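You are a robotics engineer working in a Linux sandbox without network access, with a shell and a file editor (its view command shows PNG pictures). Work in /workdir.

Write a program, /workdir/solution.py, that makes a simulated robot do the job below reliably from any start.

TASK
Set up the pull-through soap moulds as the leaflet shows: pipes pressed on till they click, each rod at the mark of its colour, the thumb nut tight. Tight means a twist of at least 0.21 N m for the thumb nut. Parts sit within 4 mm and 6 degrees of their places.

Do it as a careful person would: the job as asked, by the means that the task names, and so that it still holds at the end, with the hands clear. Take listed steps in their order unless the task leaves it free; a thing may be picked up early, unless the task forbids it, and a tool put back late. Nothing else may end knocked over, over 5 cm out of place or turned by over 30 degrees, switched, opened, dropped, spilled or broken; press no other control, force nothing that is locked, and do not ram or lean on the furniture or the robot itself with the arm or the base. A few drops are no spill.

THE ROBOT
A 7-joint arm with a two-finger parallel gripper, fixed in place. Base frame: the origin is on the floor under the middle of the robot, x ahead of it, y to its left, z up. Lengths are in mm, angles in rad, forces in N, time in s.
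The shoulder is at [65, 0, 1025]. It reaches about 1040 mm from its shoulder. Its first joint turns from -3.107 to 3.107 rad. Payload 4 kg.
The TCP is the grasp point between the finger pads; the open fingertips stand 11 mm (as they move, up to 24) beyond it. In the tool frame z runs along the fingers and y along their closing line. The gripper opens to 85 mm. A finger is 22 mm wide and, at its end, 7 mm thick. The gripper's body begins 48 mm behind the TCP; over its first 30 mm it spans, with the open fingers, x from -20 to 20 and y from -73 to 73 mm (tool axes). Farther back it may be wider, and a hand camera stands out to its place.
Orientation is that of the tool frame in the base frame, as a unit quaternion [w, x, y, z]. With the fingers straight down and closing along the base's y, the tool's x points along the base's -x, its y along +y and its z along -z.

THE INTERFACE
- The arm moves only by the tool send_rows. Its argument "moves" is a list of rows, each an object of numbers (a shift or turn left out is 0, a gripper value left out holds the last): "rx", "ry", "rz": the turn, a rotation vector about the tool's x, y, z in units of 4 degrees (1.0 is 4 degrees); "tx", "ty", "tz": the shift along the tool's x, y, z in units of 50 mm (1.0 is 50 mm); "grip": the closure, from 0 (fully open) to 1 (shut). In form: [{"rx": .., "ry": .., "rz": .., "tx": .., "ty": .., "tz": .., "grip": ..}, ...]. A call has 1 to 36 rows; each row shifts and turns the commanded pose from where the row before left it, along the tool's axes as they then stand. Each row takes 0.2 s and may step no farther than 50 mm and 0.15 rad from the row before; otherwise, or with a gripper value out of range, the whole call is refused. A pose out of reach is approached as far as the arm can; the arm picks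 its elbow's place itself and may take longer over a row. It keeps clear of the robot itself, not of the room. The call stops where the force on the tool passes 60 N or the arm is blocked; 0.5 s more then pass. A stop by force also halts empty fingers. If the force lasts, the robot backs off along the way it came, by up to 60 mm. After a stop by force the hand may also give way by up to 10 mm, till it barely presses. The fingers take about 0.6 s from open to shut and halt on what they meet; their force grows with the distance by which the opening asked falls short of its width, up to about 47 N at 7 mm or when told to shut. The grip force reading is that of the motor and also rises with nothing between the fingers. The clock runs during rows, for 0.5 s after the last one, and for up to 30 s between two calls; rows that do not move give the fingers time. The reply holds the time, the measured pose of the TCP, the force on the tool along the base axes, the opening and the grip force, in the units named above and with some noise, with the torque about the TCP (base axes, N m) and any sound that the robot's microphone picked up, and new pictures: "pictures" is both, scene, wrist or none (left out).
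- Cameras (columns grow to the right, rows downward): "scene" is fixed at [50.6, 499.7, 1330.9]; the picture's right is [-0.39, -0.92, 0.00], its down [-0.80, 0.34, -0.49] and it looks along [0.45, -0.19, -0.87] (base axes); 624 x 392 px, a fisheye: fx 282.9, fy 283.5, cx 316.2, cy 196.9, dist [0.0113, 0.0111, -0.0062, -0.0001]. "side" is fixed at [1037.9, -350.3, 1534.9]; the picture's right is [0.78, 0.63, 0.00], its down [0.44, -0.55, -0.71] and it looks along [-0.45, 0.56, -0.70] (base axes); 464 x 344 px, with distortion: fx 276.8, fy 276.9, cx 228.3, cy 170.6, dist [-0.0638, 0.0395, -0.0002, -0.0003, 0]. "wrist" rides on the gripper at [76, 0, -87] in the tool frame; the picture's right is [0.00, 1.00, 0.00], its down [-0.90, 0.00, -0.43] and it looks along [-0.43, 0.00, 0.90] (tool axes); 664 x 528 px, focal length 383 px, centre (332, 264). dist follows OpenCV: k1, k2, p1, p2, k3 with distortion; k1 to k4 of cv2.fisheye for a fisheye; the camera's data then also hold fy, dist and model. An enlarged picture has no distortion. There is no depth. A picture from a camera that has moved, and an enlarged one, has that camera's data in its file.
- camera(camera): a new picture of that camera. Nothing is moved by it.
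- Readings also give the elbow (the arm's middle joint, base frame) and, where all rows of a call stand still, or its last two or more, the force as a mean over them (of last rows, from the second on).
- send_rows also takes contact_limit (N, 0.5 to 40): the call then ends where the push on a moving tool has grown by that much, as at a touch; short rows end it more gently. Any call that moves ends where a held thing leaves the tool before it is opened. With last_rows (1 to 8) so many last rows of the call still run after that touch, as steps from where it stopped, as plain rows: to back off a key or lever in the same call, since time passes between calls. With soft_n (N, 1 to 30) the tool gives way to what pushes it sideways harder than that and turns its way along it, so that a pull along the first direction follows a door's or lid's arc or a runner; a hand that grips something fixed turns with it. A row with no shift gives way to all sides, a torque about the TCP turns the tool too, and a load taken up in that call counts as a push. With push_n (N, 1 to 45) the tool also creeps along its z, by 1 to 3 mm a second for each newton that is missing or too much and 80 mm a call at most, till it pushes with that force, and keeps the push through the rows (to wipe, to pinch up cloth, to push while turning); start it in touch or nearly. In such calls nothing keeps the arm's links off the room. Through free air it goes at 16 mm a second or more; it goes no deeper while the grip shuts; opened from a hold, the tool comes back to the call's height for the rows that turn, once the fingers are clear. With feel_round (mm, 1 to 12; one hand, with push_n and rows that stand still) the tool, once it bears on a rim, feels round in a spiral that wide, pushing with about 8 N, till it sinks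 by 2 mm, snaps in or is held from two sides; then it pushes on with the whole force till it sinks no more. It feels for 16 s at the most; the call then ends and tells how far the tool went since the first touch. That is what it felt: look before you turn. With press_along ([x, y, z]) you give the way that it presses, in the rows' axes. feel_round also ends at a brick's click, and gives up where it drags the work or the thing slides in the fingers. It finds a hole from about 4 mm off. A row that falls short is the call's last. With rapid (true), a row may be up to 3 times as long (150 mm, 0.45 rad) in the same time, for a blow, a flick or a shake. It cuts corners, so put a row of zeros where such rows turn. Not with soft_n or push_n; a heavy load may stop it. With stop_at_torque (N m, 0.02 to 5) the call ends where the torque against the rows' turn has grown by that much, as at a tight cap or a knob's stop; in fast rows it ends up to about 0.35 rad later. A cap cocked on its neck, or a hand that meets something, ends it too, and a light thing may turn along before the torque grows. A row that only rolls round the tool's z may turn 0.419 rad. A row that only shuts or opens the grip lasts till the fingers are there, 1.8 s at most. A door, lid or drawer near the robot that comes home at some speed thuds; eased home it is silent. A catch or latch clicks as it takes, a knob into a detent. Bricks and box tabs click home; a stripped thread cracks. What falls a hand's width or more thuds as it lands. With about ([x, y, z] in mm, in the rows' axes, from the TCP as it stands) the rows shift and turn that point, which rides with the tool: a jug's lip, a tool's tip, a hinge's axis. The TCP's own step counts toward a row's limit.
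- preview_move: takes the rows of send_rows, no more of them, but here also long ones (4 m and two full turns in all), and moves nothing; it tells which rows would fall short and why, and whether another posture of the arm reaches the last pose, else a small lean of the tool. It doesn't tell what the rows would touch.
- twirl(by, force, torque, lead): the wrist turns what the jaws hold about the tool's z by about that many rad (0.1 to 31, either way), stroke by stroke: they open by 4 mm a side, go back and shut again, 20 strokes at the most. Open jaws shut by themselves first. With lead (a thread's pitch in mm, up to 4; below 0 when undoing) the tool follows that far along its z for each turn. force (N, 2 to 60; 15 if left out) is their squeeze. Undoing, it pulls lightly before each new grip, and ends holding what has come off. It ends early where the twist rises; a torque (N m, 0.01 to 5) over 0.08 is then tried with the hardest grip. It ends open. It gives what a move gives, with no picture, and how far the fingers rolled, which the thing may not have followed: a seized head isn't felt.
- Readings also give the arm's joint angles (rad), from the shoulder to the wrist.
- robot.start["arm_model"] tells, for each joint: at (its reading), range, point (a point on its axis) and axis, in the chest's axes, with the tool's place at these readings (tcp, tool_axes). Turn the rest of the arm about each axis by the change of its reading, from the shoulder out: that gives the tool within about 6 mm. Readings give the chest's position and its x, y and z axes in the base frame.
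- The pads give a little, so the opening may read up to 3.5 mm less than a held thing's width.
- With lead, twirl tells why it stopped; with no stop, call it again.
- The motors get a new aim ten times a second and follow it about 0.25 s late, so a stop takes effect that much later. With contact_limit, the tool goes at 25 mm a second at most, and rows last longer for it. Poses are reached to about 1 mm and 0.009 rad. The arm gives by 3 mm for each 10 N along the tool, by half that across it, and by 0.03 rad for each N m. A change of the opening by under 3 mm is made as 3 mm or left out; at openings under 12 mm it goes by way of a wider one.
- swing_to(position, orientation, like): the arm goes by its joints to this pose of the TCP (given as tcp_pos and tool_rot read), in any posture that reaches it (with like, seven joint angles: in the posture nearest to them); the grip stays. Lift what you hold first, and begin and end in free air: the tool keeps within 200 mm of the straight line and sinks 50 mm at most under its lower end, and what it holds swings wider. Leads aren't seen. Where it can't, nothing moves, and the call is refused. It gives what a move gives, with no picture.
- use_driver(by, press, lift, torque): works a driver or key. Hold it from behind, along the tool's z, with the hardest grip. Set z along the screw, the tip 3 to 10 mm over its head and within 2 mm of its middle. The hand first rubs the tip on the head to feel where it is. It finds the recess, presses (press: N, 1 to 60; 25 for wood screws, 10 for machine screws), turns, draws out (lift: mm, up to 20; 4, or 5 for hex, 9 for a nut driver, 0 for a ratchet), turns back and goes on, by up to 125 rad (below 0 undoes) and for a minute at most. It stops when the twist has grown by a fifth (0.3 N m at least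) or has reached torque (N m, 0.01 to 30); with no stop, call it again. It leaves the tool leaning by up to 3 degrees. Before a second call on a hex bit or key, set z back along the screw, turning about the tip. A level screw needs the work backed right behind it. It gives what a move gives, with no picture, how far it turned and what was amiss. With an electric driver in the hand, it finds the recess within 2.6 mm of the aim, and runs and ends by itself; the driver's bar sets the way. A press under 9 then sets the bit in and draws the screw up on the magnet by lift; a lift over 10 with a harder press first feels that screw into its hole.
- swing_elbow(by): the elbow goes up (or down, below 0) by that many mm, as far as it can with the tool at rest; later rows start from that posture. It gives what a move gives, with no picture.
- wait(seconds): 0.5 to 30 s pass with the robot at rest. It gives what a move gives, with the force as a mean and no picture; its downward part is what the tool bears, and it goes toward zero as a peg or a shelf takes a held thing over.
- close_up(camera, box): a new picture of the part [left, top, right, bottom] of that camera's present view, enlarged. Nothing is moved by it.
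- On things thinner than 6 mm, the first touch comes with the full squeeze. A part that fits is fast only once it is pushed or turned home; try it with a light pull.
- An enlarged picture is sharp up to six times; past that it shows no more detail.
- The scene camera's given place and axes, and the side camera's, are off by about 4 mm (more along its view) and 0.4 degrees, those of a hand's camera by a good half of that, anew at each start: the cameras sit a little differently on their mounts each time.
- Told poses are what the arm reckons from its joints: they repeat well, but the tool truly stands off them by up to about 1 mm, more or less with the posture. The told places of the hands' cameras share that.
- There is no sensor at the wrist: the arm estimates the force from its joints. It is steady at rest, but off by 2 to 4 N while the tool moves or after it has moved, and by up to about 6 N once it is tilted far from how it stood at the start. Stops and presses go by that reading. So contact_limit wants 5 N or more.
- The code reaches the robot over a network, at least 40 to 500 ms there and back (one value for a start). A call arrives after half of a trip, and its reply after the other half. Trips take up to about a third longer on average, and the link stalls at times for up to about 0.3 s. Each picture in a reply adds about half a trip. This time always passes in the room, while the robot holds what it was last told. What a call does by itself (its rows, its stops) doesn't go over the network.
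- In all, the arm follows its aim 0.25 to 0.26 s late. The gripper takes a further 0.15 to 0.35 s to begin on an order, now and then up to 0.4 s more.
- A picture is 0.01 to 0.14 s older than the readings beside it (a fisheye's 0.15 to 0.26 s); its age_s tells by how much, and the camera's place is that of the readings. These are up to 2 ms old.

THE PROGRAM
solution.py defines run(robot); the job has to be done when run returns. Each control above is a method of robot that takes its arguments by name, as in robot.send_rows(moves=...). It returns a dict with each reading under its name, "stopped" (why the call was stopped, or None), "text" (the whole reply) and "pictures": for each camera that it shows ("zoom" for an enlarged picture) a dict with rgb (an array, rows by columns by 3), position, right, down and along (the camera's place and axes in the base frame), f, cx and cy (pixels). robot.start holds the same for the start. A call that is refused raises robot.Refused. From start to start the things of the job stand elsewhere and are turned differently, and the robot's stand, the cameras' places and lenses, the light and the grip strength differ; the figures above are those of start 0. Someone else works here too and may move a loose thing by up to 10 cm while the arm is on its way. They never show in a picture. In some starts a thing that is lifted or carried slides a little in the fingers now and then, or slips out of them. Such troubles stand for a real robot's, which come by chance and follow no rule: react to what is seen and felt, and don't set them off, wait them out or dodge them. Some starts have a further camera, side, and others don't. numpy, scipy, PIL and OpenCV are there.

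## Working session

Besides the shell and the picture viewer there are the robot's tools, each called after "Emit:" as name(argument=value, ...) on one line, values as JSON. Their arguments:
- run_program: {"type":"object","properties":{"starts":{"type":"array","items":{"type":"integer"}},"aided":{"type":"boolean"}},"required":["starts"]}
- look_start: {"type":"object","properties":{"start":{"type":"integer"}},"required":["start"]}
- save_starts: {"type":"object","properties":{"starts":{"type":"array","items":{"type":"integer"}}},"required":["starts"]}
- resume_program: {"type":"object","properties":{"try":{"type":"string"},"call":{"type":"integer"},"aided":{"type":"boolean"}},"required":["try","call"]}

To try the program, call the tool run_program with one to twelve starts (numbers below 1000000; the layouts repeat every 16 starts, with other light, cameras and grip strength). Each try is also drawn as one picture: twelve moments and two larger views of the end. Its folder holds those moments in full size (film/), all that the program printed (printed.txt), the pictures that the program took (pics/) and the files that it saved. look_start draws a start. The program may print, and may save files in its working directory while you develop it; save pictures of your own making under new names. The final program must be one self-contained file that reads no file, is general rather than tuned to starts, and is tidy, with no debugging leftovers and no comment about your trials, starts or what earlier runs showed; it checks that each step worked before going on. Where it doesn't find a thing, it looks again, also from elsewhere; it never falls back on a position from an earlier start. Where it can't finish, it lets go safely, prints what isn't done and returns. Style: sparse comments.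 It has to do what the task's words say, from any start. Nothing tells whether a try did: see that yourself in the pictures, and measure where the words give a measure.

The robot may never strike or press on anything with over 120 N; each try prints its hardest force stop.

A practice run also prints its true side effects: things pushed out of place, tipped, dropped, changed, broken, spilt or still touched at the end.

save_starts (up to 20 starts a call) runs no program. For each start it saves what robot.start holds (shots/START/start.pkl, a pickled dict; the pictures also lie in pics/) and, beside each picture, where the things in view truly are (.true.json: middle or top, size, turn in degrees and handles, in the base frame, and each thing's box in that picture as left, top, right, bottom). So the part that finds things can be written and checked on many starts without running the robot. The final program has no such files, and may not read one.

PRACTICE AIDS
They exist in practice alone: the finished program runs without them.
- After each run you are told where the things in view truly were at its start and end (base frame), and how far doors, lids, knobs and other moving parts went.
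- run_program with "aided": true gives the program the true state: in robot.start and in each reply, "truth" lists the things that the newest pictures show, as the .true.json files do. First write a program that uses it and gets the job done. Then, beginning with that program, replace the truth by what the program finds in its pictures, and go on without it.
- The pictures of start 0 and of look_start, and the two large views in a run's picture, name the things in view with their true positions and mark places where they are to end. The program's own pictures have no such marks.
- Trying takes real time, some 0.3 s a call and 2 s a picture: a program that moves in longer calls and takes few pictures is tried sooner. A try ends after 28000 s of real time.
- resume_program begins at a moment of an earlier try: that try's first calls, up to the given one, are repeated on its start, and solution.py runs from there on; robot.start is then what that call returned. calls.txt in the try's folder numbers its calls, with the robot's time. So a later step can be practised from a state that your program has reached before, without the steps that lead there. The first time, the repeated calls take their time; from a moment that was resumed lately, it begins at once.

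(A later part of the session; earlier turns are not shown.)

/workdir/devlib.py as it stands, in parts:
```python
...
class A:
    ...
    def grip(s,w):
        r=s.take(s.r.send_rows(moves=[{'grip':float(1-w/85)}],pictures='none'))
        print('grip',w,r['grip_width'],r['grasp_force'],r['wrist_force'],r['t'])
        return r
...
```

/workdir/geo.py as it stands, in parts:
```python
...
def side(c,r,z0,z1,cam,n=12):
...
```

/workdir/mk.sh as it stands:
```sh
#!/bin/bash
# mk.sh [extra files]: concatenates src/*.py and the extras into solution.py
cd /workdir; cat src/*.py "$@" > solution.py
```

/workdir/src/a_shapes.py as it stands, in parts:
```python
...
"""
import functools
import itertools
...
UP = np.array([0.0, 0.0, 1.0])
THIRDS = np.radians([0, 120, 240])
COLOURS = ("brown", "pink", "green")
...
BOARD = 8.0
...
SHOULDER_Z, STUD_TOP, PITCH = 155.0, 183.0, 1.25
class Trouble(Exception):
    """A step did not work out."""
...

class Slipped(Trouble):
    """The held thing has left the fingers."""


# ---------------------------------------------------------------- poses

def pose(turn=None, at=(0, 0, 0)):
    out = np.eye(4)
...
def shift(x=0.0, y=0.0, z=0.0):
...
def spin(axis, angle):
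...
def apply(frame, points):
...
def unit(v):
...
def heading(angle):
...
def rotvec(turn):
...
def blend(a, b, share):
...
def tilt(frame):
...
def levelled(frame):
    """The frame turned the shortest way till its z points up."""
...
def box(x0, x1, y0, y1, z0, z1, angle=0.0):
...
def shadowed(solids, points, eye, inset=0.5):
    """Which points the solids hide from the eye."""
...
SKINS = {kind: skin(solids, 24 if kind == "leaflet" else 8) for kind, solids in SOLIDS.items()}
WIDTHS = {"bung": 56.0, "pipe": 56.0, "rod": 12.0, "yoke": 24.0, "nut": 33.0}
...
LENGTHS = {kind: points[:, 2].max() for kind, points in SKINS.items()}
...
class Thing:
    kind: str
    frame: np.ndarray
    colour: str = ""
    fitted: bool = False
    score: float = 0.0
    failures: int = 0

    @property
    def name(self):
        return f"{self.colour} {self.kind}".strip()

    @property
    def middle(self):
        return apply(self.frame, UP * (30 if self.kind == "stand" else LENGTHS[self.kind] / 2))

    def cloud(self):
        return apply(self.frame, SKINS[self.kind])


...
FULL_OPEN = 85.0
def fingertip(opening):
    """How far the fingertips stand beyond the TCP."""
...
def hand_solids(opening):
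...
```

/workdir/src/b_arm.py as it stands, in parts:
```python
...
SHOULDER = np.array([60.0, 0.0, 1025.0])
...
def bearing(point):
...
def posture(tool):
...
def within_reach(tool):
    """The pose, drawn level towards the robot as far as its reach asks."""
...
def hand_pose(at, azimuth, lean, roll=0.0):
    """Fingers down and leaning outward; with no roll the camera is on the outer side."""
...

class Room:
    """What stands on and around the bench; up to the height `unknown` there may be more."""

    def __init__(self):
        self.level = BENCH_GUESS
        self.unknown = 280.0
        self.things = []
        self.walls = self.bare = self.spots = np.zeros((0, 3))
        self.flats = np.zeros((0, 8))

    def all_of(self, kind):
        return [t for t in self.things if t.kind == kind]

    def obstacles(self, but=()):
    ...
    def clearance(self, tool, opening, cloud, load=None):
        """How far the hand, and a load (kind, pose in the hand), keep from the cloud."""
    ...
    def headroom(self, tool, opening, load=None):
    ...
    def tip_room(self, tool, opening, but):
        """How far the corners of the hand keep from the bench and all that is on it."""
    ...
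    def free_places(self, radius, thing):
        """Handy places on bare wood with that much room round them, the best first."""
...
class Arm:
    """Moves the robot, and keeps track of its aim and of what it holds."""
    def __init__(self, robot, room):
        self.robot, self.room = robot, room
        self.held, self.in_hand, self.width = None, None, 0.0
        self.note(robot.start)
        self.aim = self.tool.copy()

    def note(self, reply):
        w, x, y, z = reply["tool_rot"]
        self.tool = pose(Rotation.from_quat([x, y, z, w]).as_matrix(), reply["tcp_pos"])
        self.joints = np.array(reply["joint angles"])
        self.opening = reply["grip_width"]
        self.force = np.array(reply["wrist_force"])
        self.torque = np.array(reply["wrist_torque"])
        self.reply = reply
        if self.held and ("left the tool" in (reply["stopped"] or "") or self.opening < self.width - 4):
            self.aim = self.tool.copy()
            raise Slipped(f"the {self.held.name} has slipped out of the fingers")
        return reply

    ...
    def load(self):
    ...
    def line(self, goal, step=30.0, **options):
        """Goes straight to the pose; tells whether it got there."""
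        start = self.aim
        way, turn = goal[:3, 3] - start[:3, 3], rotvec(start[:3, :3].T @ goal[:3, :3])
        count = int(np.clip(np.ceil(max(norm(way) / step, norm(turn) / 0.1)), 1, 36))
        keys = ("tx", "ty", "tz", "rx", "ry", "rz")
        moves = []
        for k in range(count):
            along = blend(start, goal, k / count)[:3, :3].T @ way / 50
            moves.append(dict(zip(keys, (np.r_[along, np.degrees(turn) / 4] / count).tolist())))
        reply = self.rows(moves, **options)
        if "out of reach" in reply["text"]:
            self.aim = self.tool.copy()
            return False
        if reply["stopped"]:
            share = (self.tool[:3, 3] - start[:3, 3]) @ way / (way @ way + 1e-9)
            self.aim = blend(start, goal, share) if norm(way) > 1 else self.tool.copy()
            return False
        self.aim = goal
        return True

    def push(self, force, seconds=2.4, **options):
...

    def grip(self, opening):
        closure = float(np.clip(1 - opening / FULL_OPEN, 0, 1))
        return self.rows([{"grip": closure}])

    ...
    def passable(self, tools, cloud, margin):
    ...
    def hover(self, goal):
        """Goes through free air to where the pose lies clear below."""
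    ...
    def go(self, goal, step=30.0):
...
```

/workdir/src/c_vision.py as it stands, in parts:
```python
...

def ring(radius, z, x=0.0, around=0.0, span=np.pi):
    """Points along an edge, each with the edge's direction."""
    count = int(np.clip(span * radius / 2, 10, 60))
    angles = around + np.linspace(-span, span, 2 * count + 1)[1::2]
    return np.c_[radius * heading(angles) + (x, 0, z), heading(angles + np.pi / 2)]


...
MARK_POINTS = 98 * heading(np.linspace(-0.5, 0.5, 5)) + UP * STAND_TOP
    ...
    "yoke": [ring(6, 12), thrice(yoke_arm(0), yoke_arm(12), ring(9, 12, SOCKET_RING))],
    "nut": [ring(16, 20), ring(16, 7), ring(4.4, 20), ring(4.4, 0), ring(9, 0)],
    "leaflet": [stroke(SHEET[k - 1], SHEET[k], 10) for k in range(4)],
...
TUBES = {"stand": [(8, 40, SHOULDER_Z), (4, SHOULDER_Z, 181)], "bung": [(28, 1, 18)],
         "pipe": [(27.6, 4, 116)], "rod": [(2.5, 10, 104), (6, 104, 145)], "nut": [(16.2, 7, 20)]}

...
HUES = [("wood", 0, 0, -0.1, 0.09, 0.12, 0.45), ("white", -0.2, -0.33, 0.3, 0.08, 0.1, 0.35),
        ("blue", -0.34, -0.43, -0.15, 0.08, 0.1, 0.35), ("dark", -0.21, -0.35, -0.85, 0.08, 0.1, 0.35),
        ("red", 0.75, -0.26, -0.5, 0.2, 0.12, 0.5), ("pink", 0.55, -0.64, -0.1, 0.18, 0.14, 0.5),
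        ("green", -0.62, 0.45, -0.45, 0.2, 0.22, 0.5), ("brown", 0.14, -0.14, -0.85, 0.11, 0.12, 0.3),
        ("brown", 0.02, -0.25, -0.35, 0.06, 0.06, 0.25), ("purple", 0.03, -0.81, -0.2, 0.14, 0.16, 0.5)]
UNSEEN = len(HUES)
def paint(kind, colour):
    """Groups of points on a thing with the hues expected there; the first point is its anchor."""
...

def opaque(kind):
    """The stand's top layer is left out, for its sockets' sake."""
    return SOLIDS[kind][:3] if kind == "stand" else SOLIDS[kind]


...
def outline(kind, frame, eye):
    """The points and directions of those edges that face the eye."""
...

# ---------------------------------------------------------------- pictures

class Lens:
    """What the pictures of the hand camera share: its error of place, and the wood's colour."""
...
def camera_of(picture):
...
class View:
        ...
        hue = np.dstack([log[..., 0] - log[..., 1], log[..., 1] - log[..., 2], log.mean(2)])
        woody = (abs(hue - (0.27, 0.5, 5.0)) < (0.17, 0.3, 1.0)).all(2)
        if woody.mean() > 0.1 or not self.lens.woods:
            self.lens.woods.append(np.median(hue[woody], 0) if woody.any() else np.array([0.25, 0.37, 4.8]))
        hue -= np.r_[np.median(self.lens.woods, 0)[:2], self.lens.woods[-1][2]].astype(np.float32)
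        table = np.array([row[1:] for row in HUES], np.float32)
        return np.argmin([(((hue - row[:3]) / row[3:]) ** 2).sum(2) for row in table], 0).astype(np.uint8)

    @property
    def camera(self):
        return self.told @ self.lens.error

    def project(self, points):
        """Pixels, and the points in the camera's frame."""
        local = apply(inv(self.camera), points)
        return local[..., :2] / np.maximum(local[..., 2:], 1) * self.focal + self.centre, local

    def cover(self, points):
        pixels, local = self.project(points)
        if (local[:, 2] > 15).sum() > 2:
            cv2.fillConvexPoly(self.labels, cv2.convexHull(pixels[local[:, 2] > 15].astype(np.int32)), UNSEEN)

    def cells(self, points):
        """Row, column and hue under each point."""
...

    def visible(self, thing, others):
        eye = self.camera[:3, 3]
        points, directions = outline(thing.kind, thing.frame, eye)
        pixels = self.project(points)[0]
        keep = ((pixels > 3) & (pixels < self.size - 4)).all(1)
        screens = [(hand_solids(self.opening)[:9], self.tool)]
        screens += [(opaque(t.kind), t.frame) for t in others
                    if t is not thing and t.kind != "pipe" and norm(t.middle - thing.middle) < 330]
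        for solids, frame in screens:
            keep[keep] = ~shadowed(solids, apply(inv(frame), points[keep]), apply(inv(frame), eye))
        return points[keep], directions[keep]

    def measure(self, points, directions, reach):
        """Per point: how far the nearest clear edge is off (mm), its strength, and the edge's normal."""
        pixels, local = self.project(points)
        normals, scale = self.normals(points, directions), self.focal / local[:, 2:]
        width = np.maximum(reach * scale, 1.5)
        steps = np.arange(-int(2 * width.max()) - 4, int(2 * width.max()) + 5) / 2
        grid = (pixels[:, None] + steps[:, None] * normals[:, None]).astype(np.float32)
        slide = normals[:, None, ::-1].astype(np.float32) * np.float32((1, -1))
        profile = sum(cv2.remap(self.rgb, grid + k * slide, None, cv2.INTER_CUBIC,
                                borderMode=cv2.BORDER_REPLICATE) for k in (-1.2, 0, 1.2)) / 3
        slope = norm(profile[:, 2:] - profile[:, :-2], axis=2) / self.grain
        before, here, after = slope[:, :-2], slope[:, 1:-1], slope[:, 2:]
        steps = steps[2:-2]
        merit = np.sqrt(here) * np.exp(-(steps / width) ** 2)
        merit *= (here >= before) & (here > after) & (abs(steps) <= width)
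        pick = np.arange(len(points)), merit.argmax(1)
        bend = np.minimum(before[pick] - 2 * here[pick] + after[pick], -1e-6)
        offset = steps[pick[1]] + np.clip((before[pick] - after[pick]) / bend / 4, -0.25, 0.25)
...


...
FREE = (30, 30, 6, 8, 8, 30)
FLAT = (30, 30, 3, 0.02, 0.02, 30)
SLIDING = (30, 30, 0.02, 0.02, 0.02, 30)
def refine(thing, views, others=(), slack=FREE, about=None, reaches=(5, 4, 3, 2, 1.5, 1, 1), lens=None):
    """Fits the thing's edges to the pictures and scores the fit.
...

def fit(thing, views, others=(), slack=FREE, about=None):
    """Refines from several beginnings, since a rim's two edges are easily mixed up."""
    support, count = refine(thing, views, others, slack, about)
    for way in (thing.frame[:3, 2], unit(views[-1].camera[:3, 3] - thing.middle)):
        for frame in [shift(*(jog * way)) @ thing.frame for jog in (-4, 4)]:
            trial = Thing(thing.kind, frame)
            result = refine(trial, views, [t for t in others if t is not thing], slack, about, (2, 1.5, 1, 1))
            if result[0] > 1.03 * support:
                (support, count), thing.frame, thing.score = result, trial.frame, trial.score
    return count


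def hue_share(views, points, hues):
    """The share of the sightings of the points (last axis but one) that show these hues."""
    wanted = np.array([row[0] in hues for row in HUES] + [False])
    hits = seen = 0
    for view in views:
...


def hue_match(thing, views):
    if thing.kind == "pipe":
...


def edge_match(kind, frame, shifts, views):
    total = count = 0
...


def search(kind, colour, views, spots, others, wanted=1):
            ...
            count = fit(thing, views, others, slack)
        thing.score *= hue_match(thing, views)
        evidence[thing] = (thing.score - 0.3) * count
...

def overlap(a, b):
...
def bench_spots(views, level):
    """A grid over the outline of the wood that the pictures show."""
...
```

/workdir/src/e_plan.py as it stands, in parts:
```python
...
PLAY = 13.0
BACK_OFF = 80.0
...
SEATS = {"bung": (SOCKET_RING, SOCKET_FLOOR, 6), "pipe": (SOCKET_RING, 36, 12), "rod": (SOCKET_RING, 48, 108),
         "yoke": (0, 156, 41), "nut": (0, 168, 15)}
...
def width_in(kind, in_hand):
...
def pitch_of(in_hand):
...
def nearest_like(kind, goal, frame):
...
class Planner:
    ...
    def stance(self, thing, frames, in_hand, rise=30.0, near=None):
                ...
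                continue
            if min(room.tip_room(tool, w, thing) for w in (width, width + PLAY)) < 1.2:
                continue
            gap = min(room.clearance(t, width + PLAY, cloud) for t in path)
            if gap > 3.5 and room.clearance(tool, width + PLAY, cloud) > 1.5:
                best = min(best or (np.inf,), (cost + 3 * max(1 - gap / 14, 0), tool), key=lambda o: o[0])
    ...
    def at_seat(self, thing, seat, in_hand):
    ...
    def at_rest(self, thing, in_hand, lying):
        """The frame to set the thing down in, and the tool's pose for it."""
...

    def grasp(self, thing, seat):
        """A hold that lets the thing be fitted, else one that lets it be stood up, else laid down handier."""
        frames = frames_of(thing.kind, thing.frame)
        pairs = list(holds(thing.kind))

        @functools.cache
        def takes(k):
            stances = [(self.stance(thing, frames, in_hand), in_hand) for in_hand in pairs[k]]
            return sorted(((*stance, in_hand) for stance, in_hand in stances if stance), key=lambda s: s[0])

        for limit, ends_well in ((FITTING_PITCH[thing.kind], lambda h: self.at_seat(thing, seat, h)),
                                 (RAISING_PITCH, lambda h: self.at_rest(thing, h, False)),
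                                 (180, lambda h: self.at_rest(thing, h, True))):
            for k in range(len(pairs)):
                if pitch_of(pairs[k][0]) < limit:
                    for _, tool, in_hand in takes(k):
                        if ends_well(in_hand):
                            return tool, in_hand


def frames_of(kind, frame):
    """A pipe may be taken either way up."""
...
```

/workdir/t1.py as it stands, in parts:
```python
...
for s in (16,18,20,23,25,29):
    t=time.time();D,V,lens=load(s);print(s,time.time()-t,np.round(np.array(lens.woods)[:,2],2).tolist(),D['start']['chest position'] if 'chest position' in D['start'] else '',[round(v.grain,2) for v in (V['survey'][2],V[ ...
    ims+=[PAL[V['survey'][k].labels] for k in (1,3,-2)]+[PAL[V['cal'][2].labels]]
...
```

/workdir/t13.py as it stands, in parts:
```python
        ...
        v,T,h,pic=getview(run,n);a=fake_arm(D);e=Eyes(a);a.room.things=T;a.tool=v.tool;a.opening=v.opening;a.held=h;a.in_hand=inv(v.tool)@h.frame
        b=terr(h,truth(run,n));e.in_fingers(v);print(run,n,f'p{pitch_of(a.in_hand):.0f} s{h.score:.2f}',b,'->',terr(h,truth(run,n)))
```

Emit:
resume_program(try="018_start31", call=435, aided=true)

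```text
start 31: the program ran to its end; ended at 1123 s after 30 calls; force stops 0; side effects: none; picture: runs/019_start31/film.png
truly, at the start (base frame, mm): column stand middle [523.0, -93.0, 832.0], turned -114.0 degrees; pipe bung middle [301.0, -86.0, 755.0], turned -111.0 degrees; pipe bung middle [515.0, 104.0, 760.0], turned -45.0 degrees; pipe bung middle [330.0, 147.0, 761.0], turned -18.0 degrees; pink pull rod middle [642.0, -381.0, 814.0], turned 6.0 degrees; green pull rod middle [540.0, -297.0, 822.0], turned -145.0 degrees; brown pull rod middle [560.0, -472.0, 822.0], turned 137.0 degrees; three-armed yoke middle [406.0, -362.0, 764.0], turned -92.0 degrees; clear pipe middle [364.0, 263.0, 776.0], turned 3.0 degrees; clear pipe middle [447.0, 287.0, 808.0], turned -102.0 degrees; clear pipe middle [551.0, 275.0, 776.0], turned -33.0 degrees; thumb nut middle [360.0, -518.0, 750.0], turned 88.0 degrees; pull rod board middle [446.0, -378.0, 749.0], turned -92.0 degrees; pull-through mould leaflet middle [817.0, -120.0, 873.0], turned -80.0 degrees
truly, at the end (base frame, mm): column stand middle [523.0, -93.0, 832.0], turned -114.0 degrees; pipe bung middle [575.0, -117.0, 773.0], turned -102.0 degrees; pipe bung middle [517.0, -35.0, 773.0], turned 27.0 degrees; pipe bung middle [476.0, -127.0, 773.0], turned -164.0 degrees; pink pull rod middle [576.0, -117.0, 862.0], turned 27.0 degrees; green pull rod middle [517.0, -34.0, 862.0], turned -110.0 degrees; brown pull rod middle [476.0, -127.0, 862.0], turned 165.0 degrees; three-armed yoke middle [541.0, -101.0, 902.0], turned -114.0 degrees; clear pipe middle [476.0, -127.0, 836.0], turned 159.0 degrees; clear pipe middle [517.0, -35.0, 836.0], turned 177.0 degrees; clear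 pipe middle [575.0, -117.0, 836.0], turned -119.0 degrees; thumb nut middle [523.0, -93.0, 918.0], turned 65.0 degrees; pull-through mould leaflet middle [817.0, -120.0, 873.0], turned -80.0 degrees; pull rod board middle [446.0, -378.0, 749.0], turned -92.0 degrees; pipe board middle [437.0, 238.0, 744.0], turned -102.0 degrees
[([523.0, -93.0, 832.0], -114.0), ([523.0, -93.0, 918.0], 80.0)]
shut 0.08 31.6 None None None [([523.0, -93.0, 832.0], -114.0), ([523.0, -93.0, 918.0], 80.0)]
back0 0.0 31.6 None None None [([523.0, -93.0, 832.0], -114.0), ([523.0, -93.0, 918.0], 80.0)]
back1 -0.63 31.6 None None None [([523.0, -93.0, 832.0], -114.0), ([523.0, -93.0, 918.0], 80.0)]
back2 -0.51 31.6 None None None [([523.0, -93.0, 832.0], -114.0), ([523.0, -93.0, 918.0], 81.0)]
back3 -0.36 31.6 None None None [([523.0, -93.0, 832.0], -114.0), ([523.0, -93.0, 918.0], 81.0)]
back4 0.01 31.6 None None None [([523.0, -93.0, 832.0], -114.0), ([523.0, -93.0, 918.0], 82.0)]
back5 -0.54 31.6 None None None [([523.0, -93.0, 832.0], -114.0), ([523.0, -93.0, 918.0], 82.0)]
back6 -0.25 31.6 None None None [([523.0, -93.0, 832.0], -114.0), ([523.0, -93.0, 918.0], 83.0)]
twirl0.3 0.1 47.6 the twist at the wrist rose to the torque asked for None 0.017 [([523.0, -93.0, 832.0], -114.0), ([523.0, -93.0, 918.0], 82.0)]
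twirl0.3 0.16 47.6 the twist at the wrist rose to the torque asked for None 0.017 [([523.0, -93.0, 832.0], -114.0), ([523.0, -93.0, 918.0], 80.0)]
twirl0.4 0.19 47.6 the twist at the wrist rose to the torque asked for None 0.017 [([523.0, -93.0, 832.0], -114.0), ([523.0, -93.0, 918.0], 75.0)]
twirl0.6 0.18 47.6 the twist at the wrist rose to the torque asked for None 0.017 [([523.0, -93.0, 832.0], -114.0), ([523.0, -93.0, 918.0], 72.0)]
twirl0.9 0.21 47.3 None None 3.002 [([523.0, -93.0, 832.0], -114.0), ([523.0, -93.0, 918.0], 69.0)]
twirl1.3 0.22 48.4 None None 3.002 [([523.0, -93.0, 832.0], -114.0), ([523.0, -93.0, 918.0], 65.0)]
```

```bash
cd /workdir; cp -r src src_old1; python - <<'E'
p='src/a_shapes.py';s=open(p).read()
s=s.replace('''    fitted: bool = False
    score: float = 0.0
    failures: int = 0
''','''    fitted: tuple = ()
    lost: bool = False
    clicked: bool = False
    score: float = 0.0
    failures: int = 0
''')
s=s.replace('''    def cloud(self):
''','''    def at(self, frame):
        return Thing(self.kind, frame, self.colour)

    def cloud(self):
''')
s=s.replace('''class Slipped(Trouble):
    """The held thing has left the fingers."""
''','''class Slipped(Trouble):
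    """The held thing has left the fingers."""


class GivenUp(Exception):
    """The job cannot be finished."""
''')
open(p,'w').write(s)

p='src/b_arm.py';s=open(p).read()
s=s.replace('''        self.things = []
        self.walls''','''        self.stand, self.leaflet = (Thing(kind, np.eye(4), lost=True) for kind in ("stand", "leaflet"))
        self.parts = [Thing(kind, np.eye(4), colour, lost=True)
                      for kind, colour, count in PARTS for _ in range(count)]
        self.walls''')
s=s.replace('''    def all_of(self, kind):
        return [t for t in self.things if t.kind == kind]
''','''    @property
    def things(self):
        """All whose place is known."""
        return [t for t in (self.stand, self.leaflet, *self.parts) if not (t.lost or t.fitted and self.stand.lost)]

    def others(self, thing):
        return [t for t in self.things if t is not thing]
''')
s=s.replace('''class Room:
''','''PARTS = [("yoke", "", 1), ("bung", "", 3), *(("rod", c, 1) for c in COLOURS), ("nut", "", 1), ("pipe", "", 3)]


class Room:
''')
s=s.replace('''        self.held, self.in_hand, self.width = None, None, 0.0
''','''        self.held, self.in_hand, self.heard = None, None, ""
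''')
old=s[s.index('        if self.held and ("left'):s.index('    @property\n    def load')]
new='''        self.heard += str(reply.get("heard", ""))
        if self.held:
            thing = self.held
            thing.frame = self.tool @ self.in_hand
            if "left the tool" in (reply["stopped"] or "") or self.opening < 1:
                self.aim, self.held, thing.lost = self.tool.copy(), None, True
                raise Slipped(f"the {thing.name} has slipped out of the fingers")
        return reply

'''
s=s.replace(old,new)
s=s.replace('''    def grip(self, opening):''','''    def twirl(self, by, torque):
        """Turns what is between the fingers; tells whether the twist has reached the torque."""
        reply = self.note(self.robot.twirl(by=by, force=15, torque=torque, lead=float(np.copysign(PITCH, by))))
        self.aim = self.tool.copy()
        return "torque asked for" in (reply["stopped"] or "")

    def grip(self, opening):''')
open(p,'w').write(s)

p='src/c_vision.py';s=open(p).read()
s=s.replace('''def ring(radius, z, x=0.0, around=0.0, span=np.pi):
    """Points along an edge, each with the edge's direction."""
    count = int(np.clip(span * radius / 2, 10, 60))
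''','''def ring(radius, z, x=0.0, around=0.0, span=np.pi, least=10):
    """Points along an edge, each with the edge's direction."""
    count = int(np.clip(span * radius / 2, least, 60))
''').replace(", around=0.0","").replace("angles = around + np","angles = np")
s=s.replace('[ring(16, 20), ring(16, 7), ring(4.4, 20), ring(4.4, 0), ring(9, 0)]','[ring(15.6, 20, least=42), ring(15.6, 7, least=42), ring(4.4, 20, least=20), ring(4.4, 0), ring(9, 0)]')
s=s.replace('"nut": [(16.2, 7, 20)]','"nut": [(16, 7, 20)]')
old=s[s.index('    def visible('):s.index('    def measure(')]
new='''    def unhidden(self, points, thing, others):
        """Which points of the thing lie in the picture with nothing before them."""
        pixels, local = self.project(points)
        keep = ((pixels > 3) & (pixels < self.size - 4)).all(1) & (local[:, 2] > 15)
        screens = [(hand_solids(self.opening)[:9], self.tool)]
        for t in others:
            sheathes = (t.kind, thing.kind) == ("pipe", "rod") and norm((t.middle - thing.middle)[:2]) < 20
            if t is not thing and not sheathes:
                screens.append((opaque(t.kind), t.frame))
        for solids, frame in screens:
            into = inv(frame)
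            keep[keep] = ~shadowed(solids, apply(into, points[keep]), apply(into, self.camera[:3, 3]))
        return keep

    def in_line(self, thing, others):
        """Those of the others that may stand between the camera and the thing."""
        eye, end = self.camera[:3, 3], thing.middle
        way = np.linspace(eye, end, 12)
        return [t for t in others if norm(way - t.middle, axis=1).min() < SPANS[t.kind] + SPANS[thing.kind] + 10]

    def visible(self, thing, others):
        points, directions = outline(thing.kind, thing.frame, self.camera[:3, 3])
        keep = self.unhidden(points, thing, self.in_line(thing, others))
        return points[keep], directions[keep]

'''
s=s.replace(old,new)
s=s.replace('''def opaque(''','''SPANS = {kind: norm(points - Thing(kind, np.eye(4)).middle, axis=1).max() for kind, points in SKINS.items()}


def opaque(''').replace("}\n\n\nSPANS","}\nSPANS")
old=s[s.index('def fit(thing'):s.index('def hue_share')]
new='''def fit(thing, views, others=(), slack=FREE, about=None):
    """Refines from several beginnings, since a rim's two edges are easily mixed up."""
    others = [t for t in others if t is not thing]
    support, count = refine(thing, views, others, slack, about)
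    ways = [] if slack is SLIDING else [thing.frame[:3, 2], unit(views[-1].camera[:3, 3] - thing.middle)]
    if about is None and thing.score < 0.62:
        ways += [(1.5, 0, 0), (0, 1.5, 0)]
    for way in np.array(ways):
        for trial in [thing.at(shift(*(jog * way)) @ thing.frame) for jog in (-4, 4)]:
            result = refine(trial, views, others, slack, about, (2, 1.5, 1, 1) if norm(way) < 1.1 else (4, 3, 2, 1, 1))
            if result[0] > 1.03 * support:
                (support, count), thing.frame, thing.score = result, trial.frame, trial.score
    return count


'''
s=s.replace(old,new)
old=s[s.index('def hue_match'):s.index('def edge_match')]
new='''def hue_match(thing, views, others):
    """How well the colours agree, as far as they show; a pipe seen end on shows none."""
    views = [v for v in views
             if thing.kind != "pipe" or abs(unit(thing.middle - v.camera[:3, 3]) @ thing.frame[:3, 2]) < 0.88]
    shares = []
    for points, hues in paint(thing.kind, thing.colour):
        points = apply(thing.frame, points)
        labels = [label for v in views for label in v.cells(points[v.unhidden(points, thing, v.in_line(thing, others))])[2]
                  if label != UNSEEN]
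        if labels:
            shares.append(np.mean([HUES[label][0] in hues for label in labels]))
    return np.mean(shares) if shares else 0.85


'''
s=s.replace(old,new)
s=s.replace("thing.score *= hue_match(thing, views)","thing.score *= hue_match(thing, views, others)")
open(p,'w').write(s)
E
cat > src/d_eyes.py <<'E'


# ---------------------------------------------------------------- looking

DOUBTFUL, SURE, CERTAIN = 0.3, 0.47, 0.58
SWEEPS = ((500, 26, 20), (560, 40, 30), (380, 15, 10))


def marks_match(frame, marks, views):
    return sum(hue_share(views, apply(frame @ spin("z", a), MARK_POINTS), (c,)) for a, c in zip(THIRDS, marks))


class Eyes:
    """Takes pictures with the hand camera and keeps the room up to date."""

    def __init__(self, arm):
        self.arm, self.room, self.lens = arm, arm.room, Lens()
        picture = arm.robot.camera(camera="wrist")["pictures"]["wrist"]
        self.mount = inv(arm.tool) @ camera_of(picture)
        self.focal, self.size = picture["f"], np.array(picture["rgb"].shape[1::-1])
        self.marks = None

    def look(self, points=None):
        """A picture, enlarged round the points if there are any."""
        arm, size = self.arm, self.size
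        if points is None:
            picture = arm.robot.camera(camera="wrist")["pictures"]["wrist"]
        else:
            local = apply(inv(arm.tool @ self.mount @ self.lens.error), points)
            pixels = local[:, :2] / np.maximum(local[:, 2:], 1) * self.focal + size / 2
            low, high = np.clip(pixels.min(0) - 25, 0, size), np.clip(pixels.max(0) + 25, 0, size)
            half = size * max(((high - low) / size).max(), 0.3) / 2
            middle = np.clip((low + high) / 2, half, size - half)
            frame = np.r_[middle - half, middle + half].round().astype(int).tolist()
            picture = arm.robot.close_up(camera="wrist", box=frame)["pictures"]["zoom"]
        view = View(picture, arm.tool, arm.opening, self.lens)
        for thing in (self.room.leaflet, arm.held):
            if thing and not thing.lost:
                view.cover(thing.cloud())
        return view

    def face(self, point, away, lean, roll=0):
        """Aims the camera at the point, past what the hand holds, as nearly as the arm can; tells whether it could."""
        arm = self.arm
        sight = self.mount @ spin("y", 0.42 if arm.held else 0)
        options = itertools.product((0, -30, 30, -60, 60), (0, 12, -12, 24), (0, -35, 35), (0, 15, -15, 30))
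        for turn, more, rolled, nearer in sorted(options, key=lambda o: norm(np.divide(o, (30, 12, 35, 13)))):
            tool = hand_pose(point, bearing(point) + np.radians(turn), lean + more, roll + rolled)
            tool = shift(*(point - apply(tool @ sight, UP * away * (1 - nearer / 100)))) @ tool
            if posture(tool) is not None and arm.passable([tool], self.room.obstacles([arm.held]), 25):
                try:
                    arm.hover(tool)
                    arm.go(tool)
                    return True
                except NoWay:
                    continue
        return False

    def look_round(self, point, away):
        """Slanting views of the point from three sides."""
        return [self.look() for lean, roll in ((0, 0), (30, 80), (30, -80)) if self.face(point, away, lean, roll)]

    def sweep(self, radius, lean, first):
        """Pictures along an arc, to both sides as far as the bench goes."""
        foot = np.r_[SHOULDER[:2], self.room.level]
        views = []
        for start, step in ((first, 20), (first - 20, -20)):
            for azimuth in range(start, 111 if step > 0 else -91, step):
                if not self.face(foot + radius * heading(np.radians(azimuth)), 490, lean):
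                    continue
                views.append(self.look())
                ahead = np.outer(np.arange(250, 900, 20), heading(np.radians(azimuth + step))).reshape(-1, 3)
                if azimuth * step > 0 and hue_share(views, foot + ahead, ("wood",)) < 0.05:
                    break
        return views

    def place(self, thing, frame, views):
        """Notes where a thing is; what is fitted to the stand goes with the stand."""
        if thing is self.room.stand and self.marks:
            turns = [frame @ spin("z", a) for a in THIRDS]
            frame = max(turns, key=lambda f: marks_match(f, self.marks, views)) if thing.lost else frame
            frame = shift(z=self.room.level - frame[2, 3]) @ frame
            for part in self.room.parts:
                if part.fitted:
                    part.frame = frame @ inv(thing.frame) @ part.frame
        thing.frame, thing.lost = frame, False

    def find(self, like, views, spots):
        """Searches the views for the lost things of that sort; those in doubt get a closer look."""
        room = self.room
        lost = [t for t in (room.stand, room.leaflet, *room.parts) if t.lost and t.name == like.name]
        if not room.stand.lost:
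            spots = spots + np.outer(norm((spots - room.stand.middle)[:, :2], axis=1) < 95, 20 * UP)
        for _ in range(2):
            seen = len(views)
            for match in search(like.kind, like.colour, views, spots, room.things, len(lost)) if lost else ():
                if DOUBTFUL < match.score < CERTAIN and like.kind in WIDTHS:
                    closer = self.look_round(match.middle, 360)
                    views += closer
                    fit(match, closer or views, room.things)
                    match.score *= hue_match(match, closer or views, room.things)
                if match.score > SURE:
                    self.place(lost.pop(0), match.frame, views)
            if len(views) == seen:
                break

    def survey(self):
        room = self.room
        views = []
        for sweep in SWEEPS:
            views += self.sweep(*sweep)
            room.spots = bench_spots(views, room.level)
            self.find(room.leaflet, views, room.spots[::3])
            if not room.leaflet.lost:
                for view in views:
                    view.cover(room.leaflet.cloud())
            self.find(room.stand, views, room.spots)
            if room.stand.lost:
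                continue
            if not self.marks:
                self.map_bench(views)
                room.unknown = room.unknown if room.leaflet.lost else 170.0
                self.calibrate(views)
            self.map_bench(views)
            for part in {t.name: t for t in room.parts}.values():
                self.find(part, views, room.spots)
            if not any(t.lost for t in (room.leaflet, *room.parts)):
                break
        if room.stand.lost:
            raise GivenUp("the stand is not in sight")
        room.unknown = 0.0

    def map_bench(self, views):
        """Bare wood, flat things, and a wall at either end of the bench."""
        room = self.room
        room.spots[:, 2] = room.level
        spots = room.spots[(room.spots[:, :2] % 8 == 0).all(1)]
        room.bare = spots[hue_share(views, spots[:, None], ("wood",)) > 0.5]
        room.flats = np.array([box(x - 7, x + 7, y - 7, y + 7, z - 20, z + height)
                               for height, hue in ((BOARD, "blue"), (22, "purple"))
                               for x, y, z in spots[hue_share(views, spots[:, None], (hue,)) > 0.6]]).reshape(-1, 8)
        ends = cv2.boxPoints(cv2.minAreaRect(spots[:, :2].astype(np.float32)))
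        sides = sorted(zip(ends, np.roll(ends, 1, 0)), key=lambda side: norm(side[0] - side[1]))[:2]
        room.walls = np.array([(*p, room.level + z) for a, b in sides
                               for p in np.linspace(a, b, 26) for z in range(10, 520, 30)])

    def calibrate(self, views):
        """Fits the camera's true place on the hand to the stand seen from all round, and reads its marks."""
        stand = self.room.stand
        views = views[:]
        for lean, roll in ((0, -110), (25, -90), (25, 0), (40, 0), (25, 90), (0, 110)):
            if self.face(stand.middle + UP * 20, 370, lean, roll):
                views.append(self.look(stand.cloud()))
        results = []
        for depth in (0, -5, 5):
            self.lens.error = shift(z=depth)
            trial = stand.at(shift(z=-depth) @ stand.frame)
            support, _ = refine(trial, views, slack=FLAT, reaches=(6, 5, 4, 3, 2, 1.5, 1, 1), lens=self.lens)
            results.append((support, trial.frame, self.lens.error))
        _, stand.frame, self.lens.error = max(results, key=lambda r: r[0])
        self.room.level = stand.frame[2, 3]
        self.marks = max(itertools.permutations(COLOURS), key=lambda marks: marks_match(stand.frame, marks, views))

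    def recognise(self, thing, frame, views):
        """The thing as the views show it near that frame, if they do."""
        others = self.room.others(thing)
        trial = thing.at(frame)
        count = fit(trial, views, others, SLIDING if thing.kind == "stand" else FREE)
        if thing.kind != "stand" and tilt(frame) < 4:
            upright = thing.at(levelled(frame))
            upright_count = fit(upright, views, others, FLAT)
            if upright.score > 0.93 * trial.score:
                trial, count = upright, upright_count
        if count > 25 and trial.score > SURE and hue_match(trial, views, others) > 0.4:
            return trial

    def confirm(self, thing):
        """Measures afresh where the thing is; one that is not there counts as lost."""
        views = [self.look()]
        seen = self.recognise(thing, thing.frame, views)
        if not seen:
            thing.lost = True
            raise Trouble(f"the {thing.name} is not where it was")
        self.place(thing, seen.frame, views)

    def has_left(self, thing, view):
        """Whether the view plainly shows the thing's place without it."""
        others, eye = self.room.others(thing), view.camera[:3, 3]
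        in_view = len(view.visible(thing, others)[0]) / len(outline(thing.kind, thing.frame, eye)[0])
        if in_view < (0.3 if thing.kind == "stand" else 0.6) or norm(thing.middle - eye) > 520:
            return False
        trial = thing.at(thing.frame)
        refine(trial, [view], others, FLAT)
        return trial.score * (0.5 + hue_match(trial, [view], others)) < 0.5

    def review(self, things):
        """Marks those of the things as lost that the camera sees to have been moved."""
        view = self.look()
        moved = [t for t in things if self.has_left(t, view)]
        for thing in moved[:1] if self.room.stand in moved else moved:
            thing.lost = True
        if moved:
            raise Trouble(f"the {moved[0].name} is not where it was")

    def seek(self, thing, guesses, thorough):
        """Looks for a lost thing, first about its last place and then all over the bench."""
        room = self.room
        last = np.r_[thing.middle[:2], room.level]
        room.unknown = max(LENGTHS[t.kind] for t in (room.stand, *room.parts) if t.lost) + 20
        try:
            views = self.look_round(last + UP * (90 if guesses else 30), 440) if thing.frame[2, 3] else []
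            if views:
                for guess in (thing.frame, *guesses):
                    seen = self.recognise(thing, guess, views)
                    if seen and seen.score > CERTAIN and not any(
                            t.kind == thing.kind and overlap(seen, t) for t in room.things):
                        return self.place(thing, seen.frame, views)
                self.find(thing, views, room.spots[norm(room.spots - last, axis=1) < 250])
            for sweep in SWEEPS if thorough else SWEEPS[:1]:
                if thing.lost:
                    views += self.sweep(*sweep)
                    self.find(thing, views, room.spots)
        finally:
            room.unknown = 0.0

    def in_fingers(self):
        """Measures how the held thing sits in the hand; tells whether it could be made out."""
        arm, thing = self.arm, self.arm.held
        view = self.look(thing.cloud())
        pads = shift(z=fingertip(arm.opening) - 8)
        slack, others = (6, 0.5, 6, 1, 10, 1), self.room.others(thing)

        def tried(in_hand, thorough):
            trial = thing.at(arm.tool @ in_hand)
            if thorough:
                fit(trial, [view], others, slack, arm.tool @ pads)
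            else:
                refine(trial, [view], others, slack, arm.tool @ pads, (4, 2))
            return trial

        best = tried(arm.in_hand, True)
        for xs, zs, angles, enough in (([0], [0], (-12, -6, 6, 12), 0.8),
                                       ((-5, 0, 5), (-4, 3, 10), range(-30, 31, 6), 0.6)):
            if best.score < enough:
                slid = [tried(pads @ shift(x, 0, z) @ spin("y", np.radians(a)) @ inv(pads) @ arm.in_hand, False)
                        for x in xs for z in zs for a in angles]
                slid = sorted(slid, key=lambda t: -t.score)[:len(xs) + 1]
                rival = max((tried(inv(arm.tool) @ t.frame, True) for t in slid), key=lambda t: t.score)
                best = rival if rival.score > 1.03 * best.score else best
        thing.score = best.score
        if best.score > SURE:
            arm.in_hand, thing.frame = inv(arm.tool) @ best.frame, best.frame
        return best.score > SURE
E
python - <<'E'
p='/workdir/src/e_plan.py';s=open(p).read()
s=s.replace('''            if min(room.tip_room(tool, w, thing) for w in (width, width + PLAY)) < 1.2:''','''            if min(room.tip_room(tool, w, thing) for w in (width, width + PLAY)) < (1.2 if near is None else -1):''')
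s=s.replace('''            if gap > 3.5 and room''','''            if gap > (3.5 if near is None else 1.5) and room''').replace("room.clearance(tool, width + PLAY, cloud) > 1.5","room.clearance(tool, width + PLAY, cloud) > (1.5 if near is None else 0)")
s=s.replace('''    def grasp(self, thing, seat):
        """A hold that lets the thing be fitted, else one that lets it be stood up, else laid down handier."""
''','''    def grasps(self, thing, seat):
        """Holds that let the thing be fitted, then those that let it be stood up, or laid down handier."""
''').replace('''                            return tool, in_hand
''','''                            yield tool, in_hand
''')
s=s.replace('''def frames_of''','''    def grasp(self, thing, seat):
        """The best grasp, or a later one once that has failed repeatedly."""
        grasps = list(itertools.islice(self.grasps(thing, seat), thing.failures // 2 + 1))
        return grasps[thing.failures // 2 % len(grasps)] if grasps else None

    def blocker(self, thing, seat, loose):
        """A neighbour that leaves no room to take the thing, and can be taken itself."""
        for other in sorted(loose, key=lambda t: norm(t.middle - thing.middle))[:4]:
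            if other is not thing and self.grasp(other, None):
                other.lost = True
                freed = self.grasp(thing, seat)
                other.lost = False
                if freed:
                    return other


def frames_of''').replace("yield tool, in_hand\n\n\n    def grasp","yield tool, in_hand\n\n    def grasp")
open(p,'w').write(s)
E
cat > src/f_job.py <<'E'


# ---------------------------------------------------------------- the job

SLOTS = [(kind, socket) for kind, (out, *_) in SEATS.items() for socket in range(3 if out else 1)]
TIGHTEN = 0.4


class Job:
    def __init__(self, robot):
        self.room = Room()
        self.arm = Arm(robot, self.room)
        self.eyes = Eyes(self.arm)
        self.planner = Planner(self.room)
        self.tight = False

    def undone(self):
        return [slot for slot in SLOTS if not any(t.fitted == slot for t in self.room.parts)]

    def seat(self, kind, socket):
        out, up, _ = SEATS[kind]
        return self.room.stand.frame @ spin("z", THIRDS[socket]) @ shift(out, 0, up)

    def loose(self):
        return [t for t in self.room.parts if not (t.fitted or t.lost or t is self.arm.held)]

    def uncovered(self):
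        """The fitted parts that nothing has been put on yet."""
        fitted = [t for t in self.room.parts if t.fitted]
        return [t for t in fitted if not any(
            SLOTS.index(o.fitted) > SLOTS.index(t.fitted) and (o.fitted[1] == t.fitted[1] or not SEATS[o.kind][0])
            for o in fitted)]

    def on_stand(self, thing):
        return norm((thing.cloud() - self.room.stand.middle)[:, :2], axis=1).min() < 100

    # Taking and setting down

    def approach(self, tool):
        """Goes to the pose, and looks on the way down whether anything has been moved."""
        self.arm.hover(tool)
        self.eyes.review([self.room.stand, *self.loose(), *self.uncovered()])
        self.arm.go(tool)

    def pick(self, thing, seat, tool, in_hand):
        arm = self.arm
        width = width_in(thing.kind, in_hand)
        thing.failures += 1
        arm.grip(FULL_OPEN if width > 30 else 60)
        self.approach(tool @ shift(z=-BACK_OFF))
        self.eyes.confirm(thing)
        stance = self.planner.stance(thing, frames_of(thing.kind, thing.frame), in_hand, near=tool)
        if not stance or norm((stance[1] - tool)[:3, :3]) > 0.45:
            raise Trouble(f"the {thing.name} lies otherwise than it seemed")
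        tool = stance[1]
        arm.grip(width + PLAY)
        arm.go(tool @ shift(z=-BACK_OFF + 20))
        if not arm.line(tool, 5, contact_limit=7):
            if norm((arm.tool - tool)[:3, 3]) > 4:
                self.back_off()
                raise Trouble(f"the fingers met something at the {thing.name}")
            arm.line(arm.tool @ shift(z=-1))
        arm.grip(0)
        if not max(width - 4, 1) < arm.opening < width + 2.5:
            self.let_go(width)
            raise Trouble(f"the fingers missed the {thing.name}")
        arm.held, arm.in_hand = thing, in_hand
        if not arm.line(shift(z=30) @ arm.aim, 5, contact_limit=20) and arm.tool[2, 3] < tool[2, 3] + 15:
            arm.line(tool, 5)
            self.let_go()
            raise Trouble(f"the {thing.name} is held fast")
        self.check_hold()
        thing.failures = 0

    def check_hold(self):
        arm, thing = self.arm, self.arm.held
        if not self.eyes.in_fingers():
            self.put_away()
            raise Trouble(f"the {thing.name} could not be made out in the hand")

    def line_up(self, goal, height):
        """Brings the held thing to that height over the goal; the arm's own error is mended in part."""
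        arm, thing = self.arm, self.arm.held
        want = shift(z=height) @ nearest_like(thing.kind, goal, thing.frame)
        tool = want @ inv(arm.in_hand)
        if norm((want - thing.frame)[:3, :3]) > 0.07 and not self.planner.stance(
                thing, [shift(z=-height) @ want], arm.in_hand, height, near=tool):
            raise Trouble(f"the {thing.name} sits askew in the hand")
        arm.line(blend(tool, want @ inv(thing.frame) @ arm.aim, 0.4), 3)

    def height_over(self, goal):
        return (self.arm.tool @ self.arm.in_hand)[2, 3] - goal[2, 3]

    def lower(self, goal, to, step):
        """Lowers the held thing till it is that high over the goal or touches; gives its height."""
        self.arm.line(shift(z=to - self.height_over(goal)) @ self.arm.aim, step, contact_limit=6)
        return self.height_over(goal)

    def back_off(self):
        self.arm.line(self.arm.aim @ shift(z=-BACK_OFF), 12)

    def let_go(self, width=None):
        arm = self.arm
        arm.held = None
        arm.grip((width or arm.opening + 0.5) + PLAY)
        self.back_off()

    def set_down(self):
        """Stands the held thing on free wood, or lays it there if the hold doesn't allow that."""
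        arm, thing, room = self.arm, self.arm.held, self.room
        rest = self.planner.at_rest(thing, arm.in_hand, False) or self.planner.at_rest(thing, arm.in_hand, True)
        if not rest:
            return self.put_away()
        goal, tool = rest
        self.approach(shift(z=30) @ tool)
        for height in (15, 6):
            self.check_hold()
            self.line_up(goal, height)
        if self.lower(goal, -4, 1.0) > 4:
            room.bare = room.bare[norm((room.bare - thing.middle)[:, :2], axis=1) > 30]
            arm.line(shift(z=30) @ arm.aim, 6)
            raise Trouble(f"the place for the {thing.name} is not free")
        self.let_go()
        self.eyes.confirm(thing)

    def put_away(self):
        """Lowers the held thing by touch alone onto free wood, however it sits in the hand, and lets go."""
        arm, thing, room = self.arm, self.arm.held, self.room
        for place in room.free_places(45, thing):
            turn = spin("z", bearing(place) - bearing(thing.middle))
            tool = pose((turn @ arm.aim)[:3, :3], place + turn[:3, :3] @ (arm.aim[:3, 3] - thing.middle))
            tool = shift(z=50 - room.headroom(tool, arm.opening, arm.load)) @ tool
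            with contextlib.suppress(NoWay):
                arm.hover(tool)
                arm.go(tool)
                break
        arm.line(shift(z=3 - room.headroom(arm.aim, arm.opening)) @ arm.aim, 5, contact_limit=6)
        thing.lost = True
        self.let_go()

    # Fitting

    def insert(self, slot, tool):
        arm, thing = self.arm, self.arm.held
        entry = SEATS[thing.kind][2]
        self.approach(shift(z=entry + 25) @ tool)
        self.eyes.confirm(self.room.stand)
        seat = self.seat(*slot)
        for height in (entry + 10, entry + 3):
            self.check_hold()
            self.line_up(seat, height)
        arm.heard = ""
        if thing.kind == "nut":
            self.screw(seat)
        elif thing.kind == "pipe" and not thing.clicked:
            self.sink(seat, entry, 6)
            self.press(seat)
        else:
            self.sink(seat, entry, 2.5)
        self.let_go(WIDTHS[thing.kind])
        self.check_seat(thing, slot)

    def sink(self, seat, entry, enough):
        """Lowers the held thing into its seat, feeling round wherever it is held up."""
        arm = self.arm
        if self.lower(seat, entry - 9, 1.0) < entry - 7 and entry > 8:
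            self.lower(seat, -4, 4.0)
        for _ in range(3):
            if self.height_over(seat) < enough:
                return
            arm.push(9, 0.4, feel_round=3)
            if self.height_over(seat) > enough:
                self.lower(seat, -4, 3.0)
        if self.height_over(seat) > enough + 1.5:
            arm.line(shift(z=entry + 20 - self.height_over(seat)) @ arm.aim, 8)
            raise Trouble(f"the {arm.held.name} would not go in")

    def press(self, seat):
        """Presses the pipe on, harder and harder till it clicks."""
        arm, pipe = self.arm, self.arm.held
        for force in (20, 28, 36, 42, 45, 45):
            if self.height_over(seat) < -7:
                arm.held = None
                arm.grip(WIDTHS["pipe"] + PLAY)
                arm.line(shift(z=3 - self.height_over(seat)) @ arm.aim, 5)
                arm.grip(0)
                arm.held = pipe
            if "snap" not in arm.heard and "click" not in arm.heard:
                arm.push(force)
        pipe.clicked = "snap" in arm.heard or "click" in arm.heard

    def screw(self, seat):
        """Runs the nut down and tightens it, till the twist is there twice over."""
        arm = self.arm
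        self.lower(seat, 5, 1.0)
        arm.held, self.tight = None, False
        for _ in range(12):
            torque = TIGHTEN if self.height_over(seat) > -3 else 0.28
            if arm.twirl(12, torque):
                if self.height_over(seat) > 6:
                    arm.twirl(-5, torque)
                elif arm.twirl(2, torque):
                    self.tight = True
                    return
            if self.height_over(seat) < -5:
                return

    def check_seat(self, thing, slot):
        """One close picture will do if it agrees; else views from all round decide."""
        eyes, seat = self.eyes, self.seat(*slot)
        placed = nearest_like(thing.kind, seat, thing.frame)
        for thorough in (False, True):
            views = eyes.look_round(apply(seat, UP * 30), 380) if thorough else [eyes.look()]
            seen = views and eyes.recognise(thing, placed, views)
            if seen:
                off, sight = seen.middle - thing.at(placed).middle, unit(seen.middle - views[0].camera[:3, 3])
                doubt = 0 if thorough else sight * np.clip(off @ sight, -2.5, 2.5)
                if norm(off - doubt) < (3.5 if thorough else 2.5) and tilt(seen.frame) < 5:
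                    thing.frame = placed
                    return self.accept(thing, slot)
        thing.frame, thing.lost = (seen.frame, False) if seen else (thing.frame, True)
        raise Trouble(f"the {thing.name} is not seated")

    def accept(self, thing, slot):
        if thing.kind == "pipe" and not thing.clicked:
            raise Trouble("the pipe has not clicked")
        if thing.kind == "nut" and not self.tight:
            raise GivenUp("the nut is down, but its twist could not be brought up")
        thing.fitted = slot

    # Deciding what to do next

    def seek_lost(self, wanted):
        """Finds again what has been moved or dropped; a part may well have fallen into a seat."""
        room = self.room
        for thing in (room.stand, *room.parts):
            needed = thing is room.stand or thing in wanted and all(t.lost for t in wanted)
            if thing.lost and (needed or thing.failures < 100):
                seats = [self.seat(*slot) for slot in SLOTS if slot[0] == thing.kind]
                self.eyes.seek(thing, seats if self.on_stand(thing) else [], needed)
                if thing.lost:
                    thing.fitted, thing.failures = (), 100
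                    if needed:
                        raise GivenUp(f"the {thing.name} is nowhere in sight")
                else:
                    thing.failures %= 100
                    if thing.fitted and not self.sits_in(thing, thing.fitted):
                        thing.fitted = ()
                return True

    def sits_in(self, thing, slot):
        seat = self.seat(*slot)
        return norm(thing.middle - thing.at(seat).middle) < 3.5 and tilt(thing.frame) < 5

    def take_one_of(self, things, seat):
        for thing in things:
            grasp = self.planner.grasp(thing, seat)
            if grasp:
                return self.pick(thing, seat, *grasp)
        for thing in things:
            blocker = self.planner.blocker(thing, seat, self.loose())
            if blocker:
                return self.pick(blocker, None, *self.planner.grasp(blocker, None))
        things[0].lost = True
        raise Trouble(f"there is no room to take the {things[0].name}")

    def advance(self, slot):
        """Takes the next step towards having that part in place."""
        arm, (kind, socket) = self.arm, slot
        colour = self.eyes.marks[socket] if kind == "rod" else ""
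        wanted = [t for t in self.room.parts if (t.kind, t.colour) == (kind, colour) and not t.fitted]
        if self.seek_lost(wanted):
            return
        seat = self.seat(*slot)
        strays = [t for t in self.loose() if self.on_stand(t) and t not in wanted and t.failures < 6]
        if arm.held:
            stance = arm.held in wanted and not strays and self.planner.at_seat(arm.held, seat, arm.in_hand)
            return self.insert(slot, stance[1]) if stance else self.set_down()
        if strays:
            return self.take_one_of(strays, None)
        wanted = [t for t in wanted if not t.lost]
        for thing in wanted:
            if self.sits_in(thing, slot) and (kind in ("bung", "rod", "yoke") or thing.clicked):
                return self.accept(thing, slot)
        wanted.sort(key=lambda t: (not self.on_stand(t), t.failures // 3, abs(t.frame[2, 2]) < 0.9))
        self.take_one_of(wanted, seat)

    def do(self):
        self.arm.line(shift(z=1130 - self.arm.aim[2, 3]) @ self.arm.aim)
        self.eyes.survey()
        steps = dict.fromkeys(SLOTS, 0)
        while self.undone():
            slot = self.undone()[0]
            steps[slot] += 1
            if steps[slot] > 40:
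                raise GivenUp(f"the {slot[0]} could not be fitted")
            try:
                self.advance(slot)
            except Slipped as trouble:
                print(trouble)
                self.rise(60)
                self.arm.grip(FULL_OPEN)
            except (Trouble, self.arm.robot.Refused) as trouble:
                print(trouble)

    def rise(self, by):
        self.arm.line(within_reach(shift(z=by) @ self.arm.aim), 15)

    def withdraw(self):
        with contextlib.suppress(Trouble, self.arm.robot.Refused):
            if self.arm.held:
                self.put_away()
        self.arm.held = None
        self.rise(80)
        self.arm.grip(FULL_OPEN)


def run(robot):
    job = Job(robot)
    try:
        job.do()
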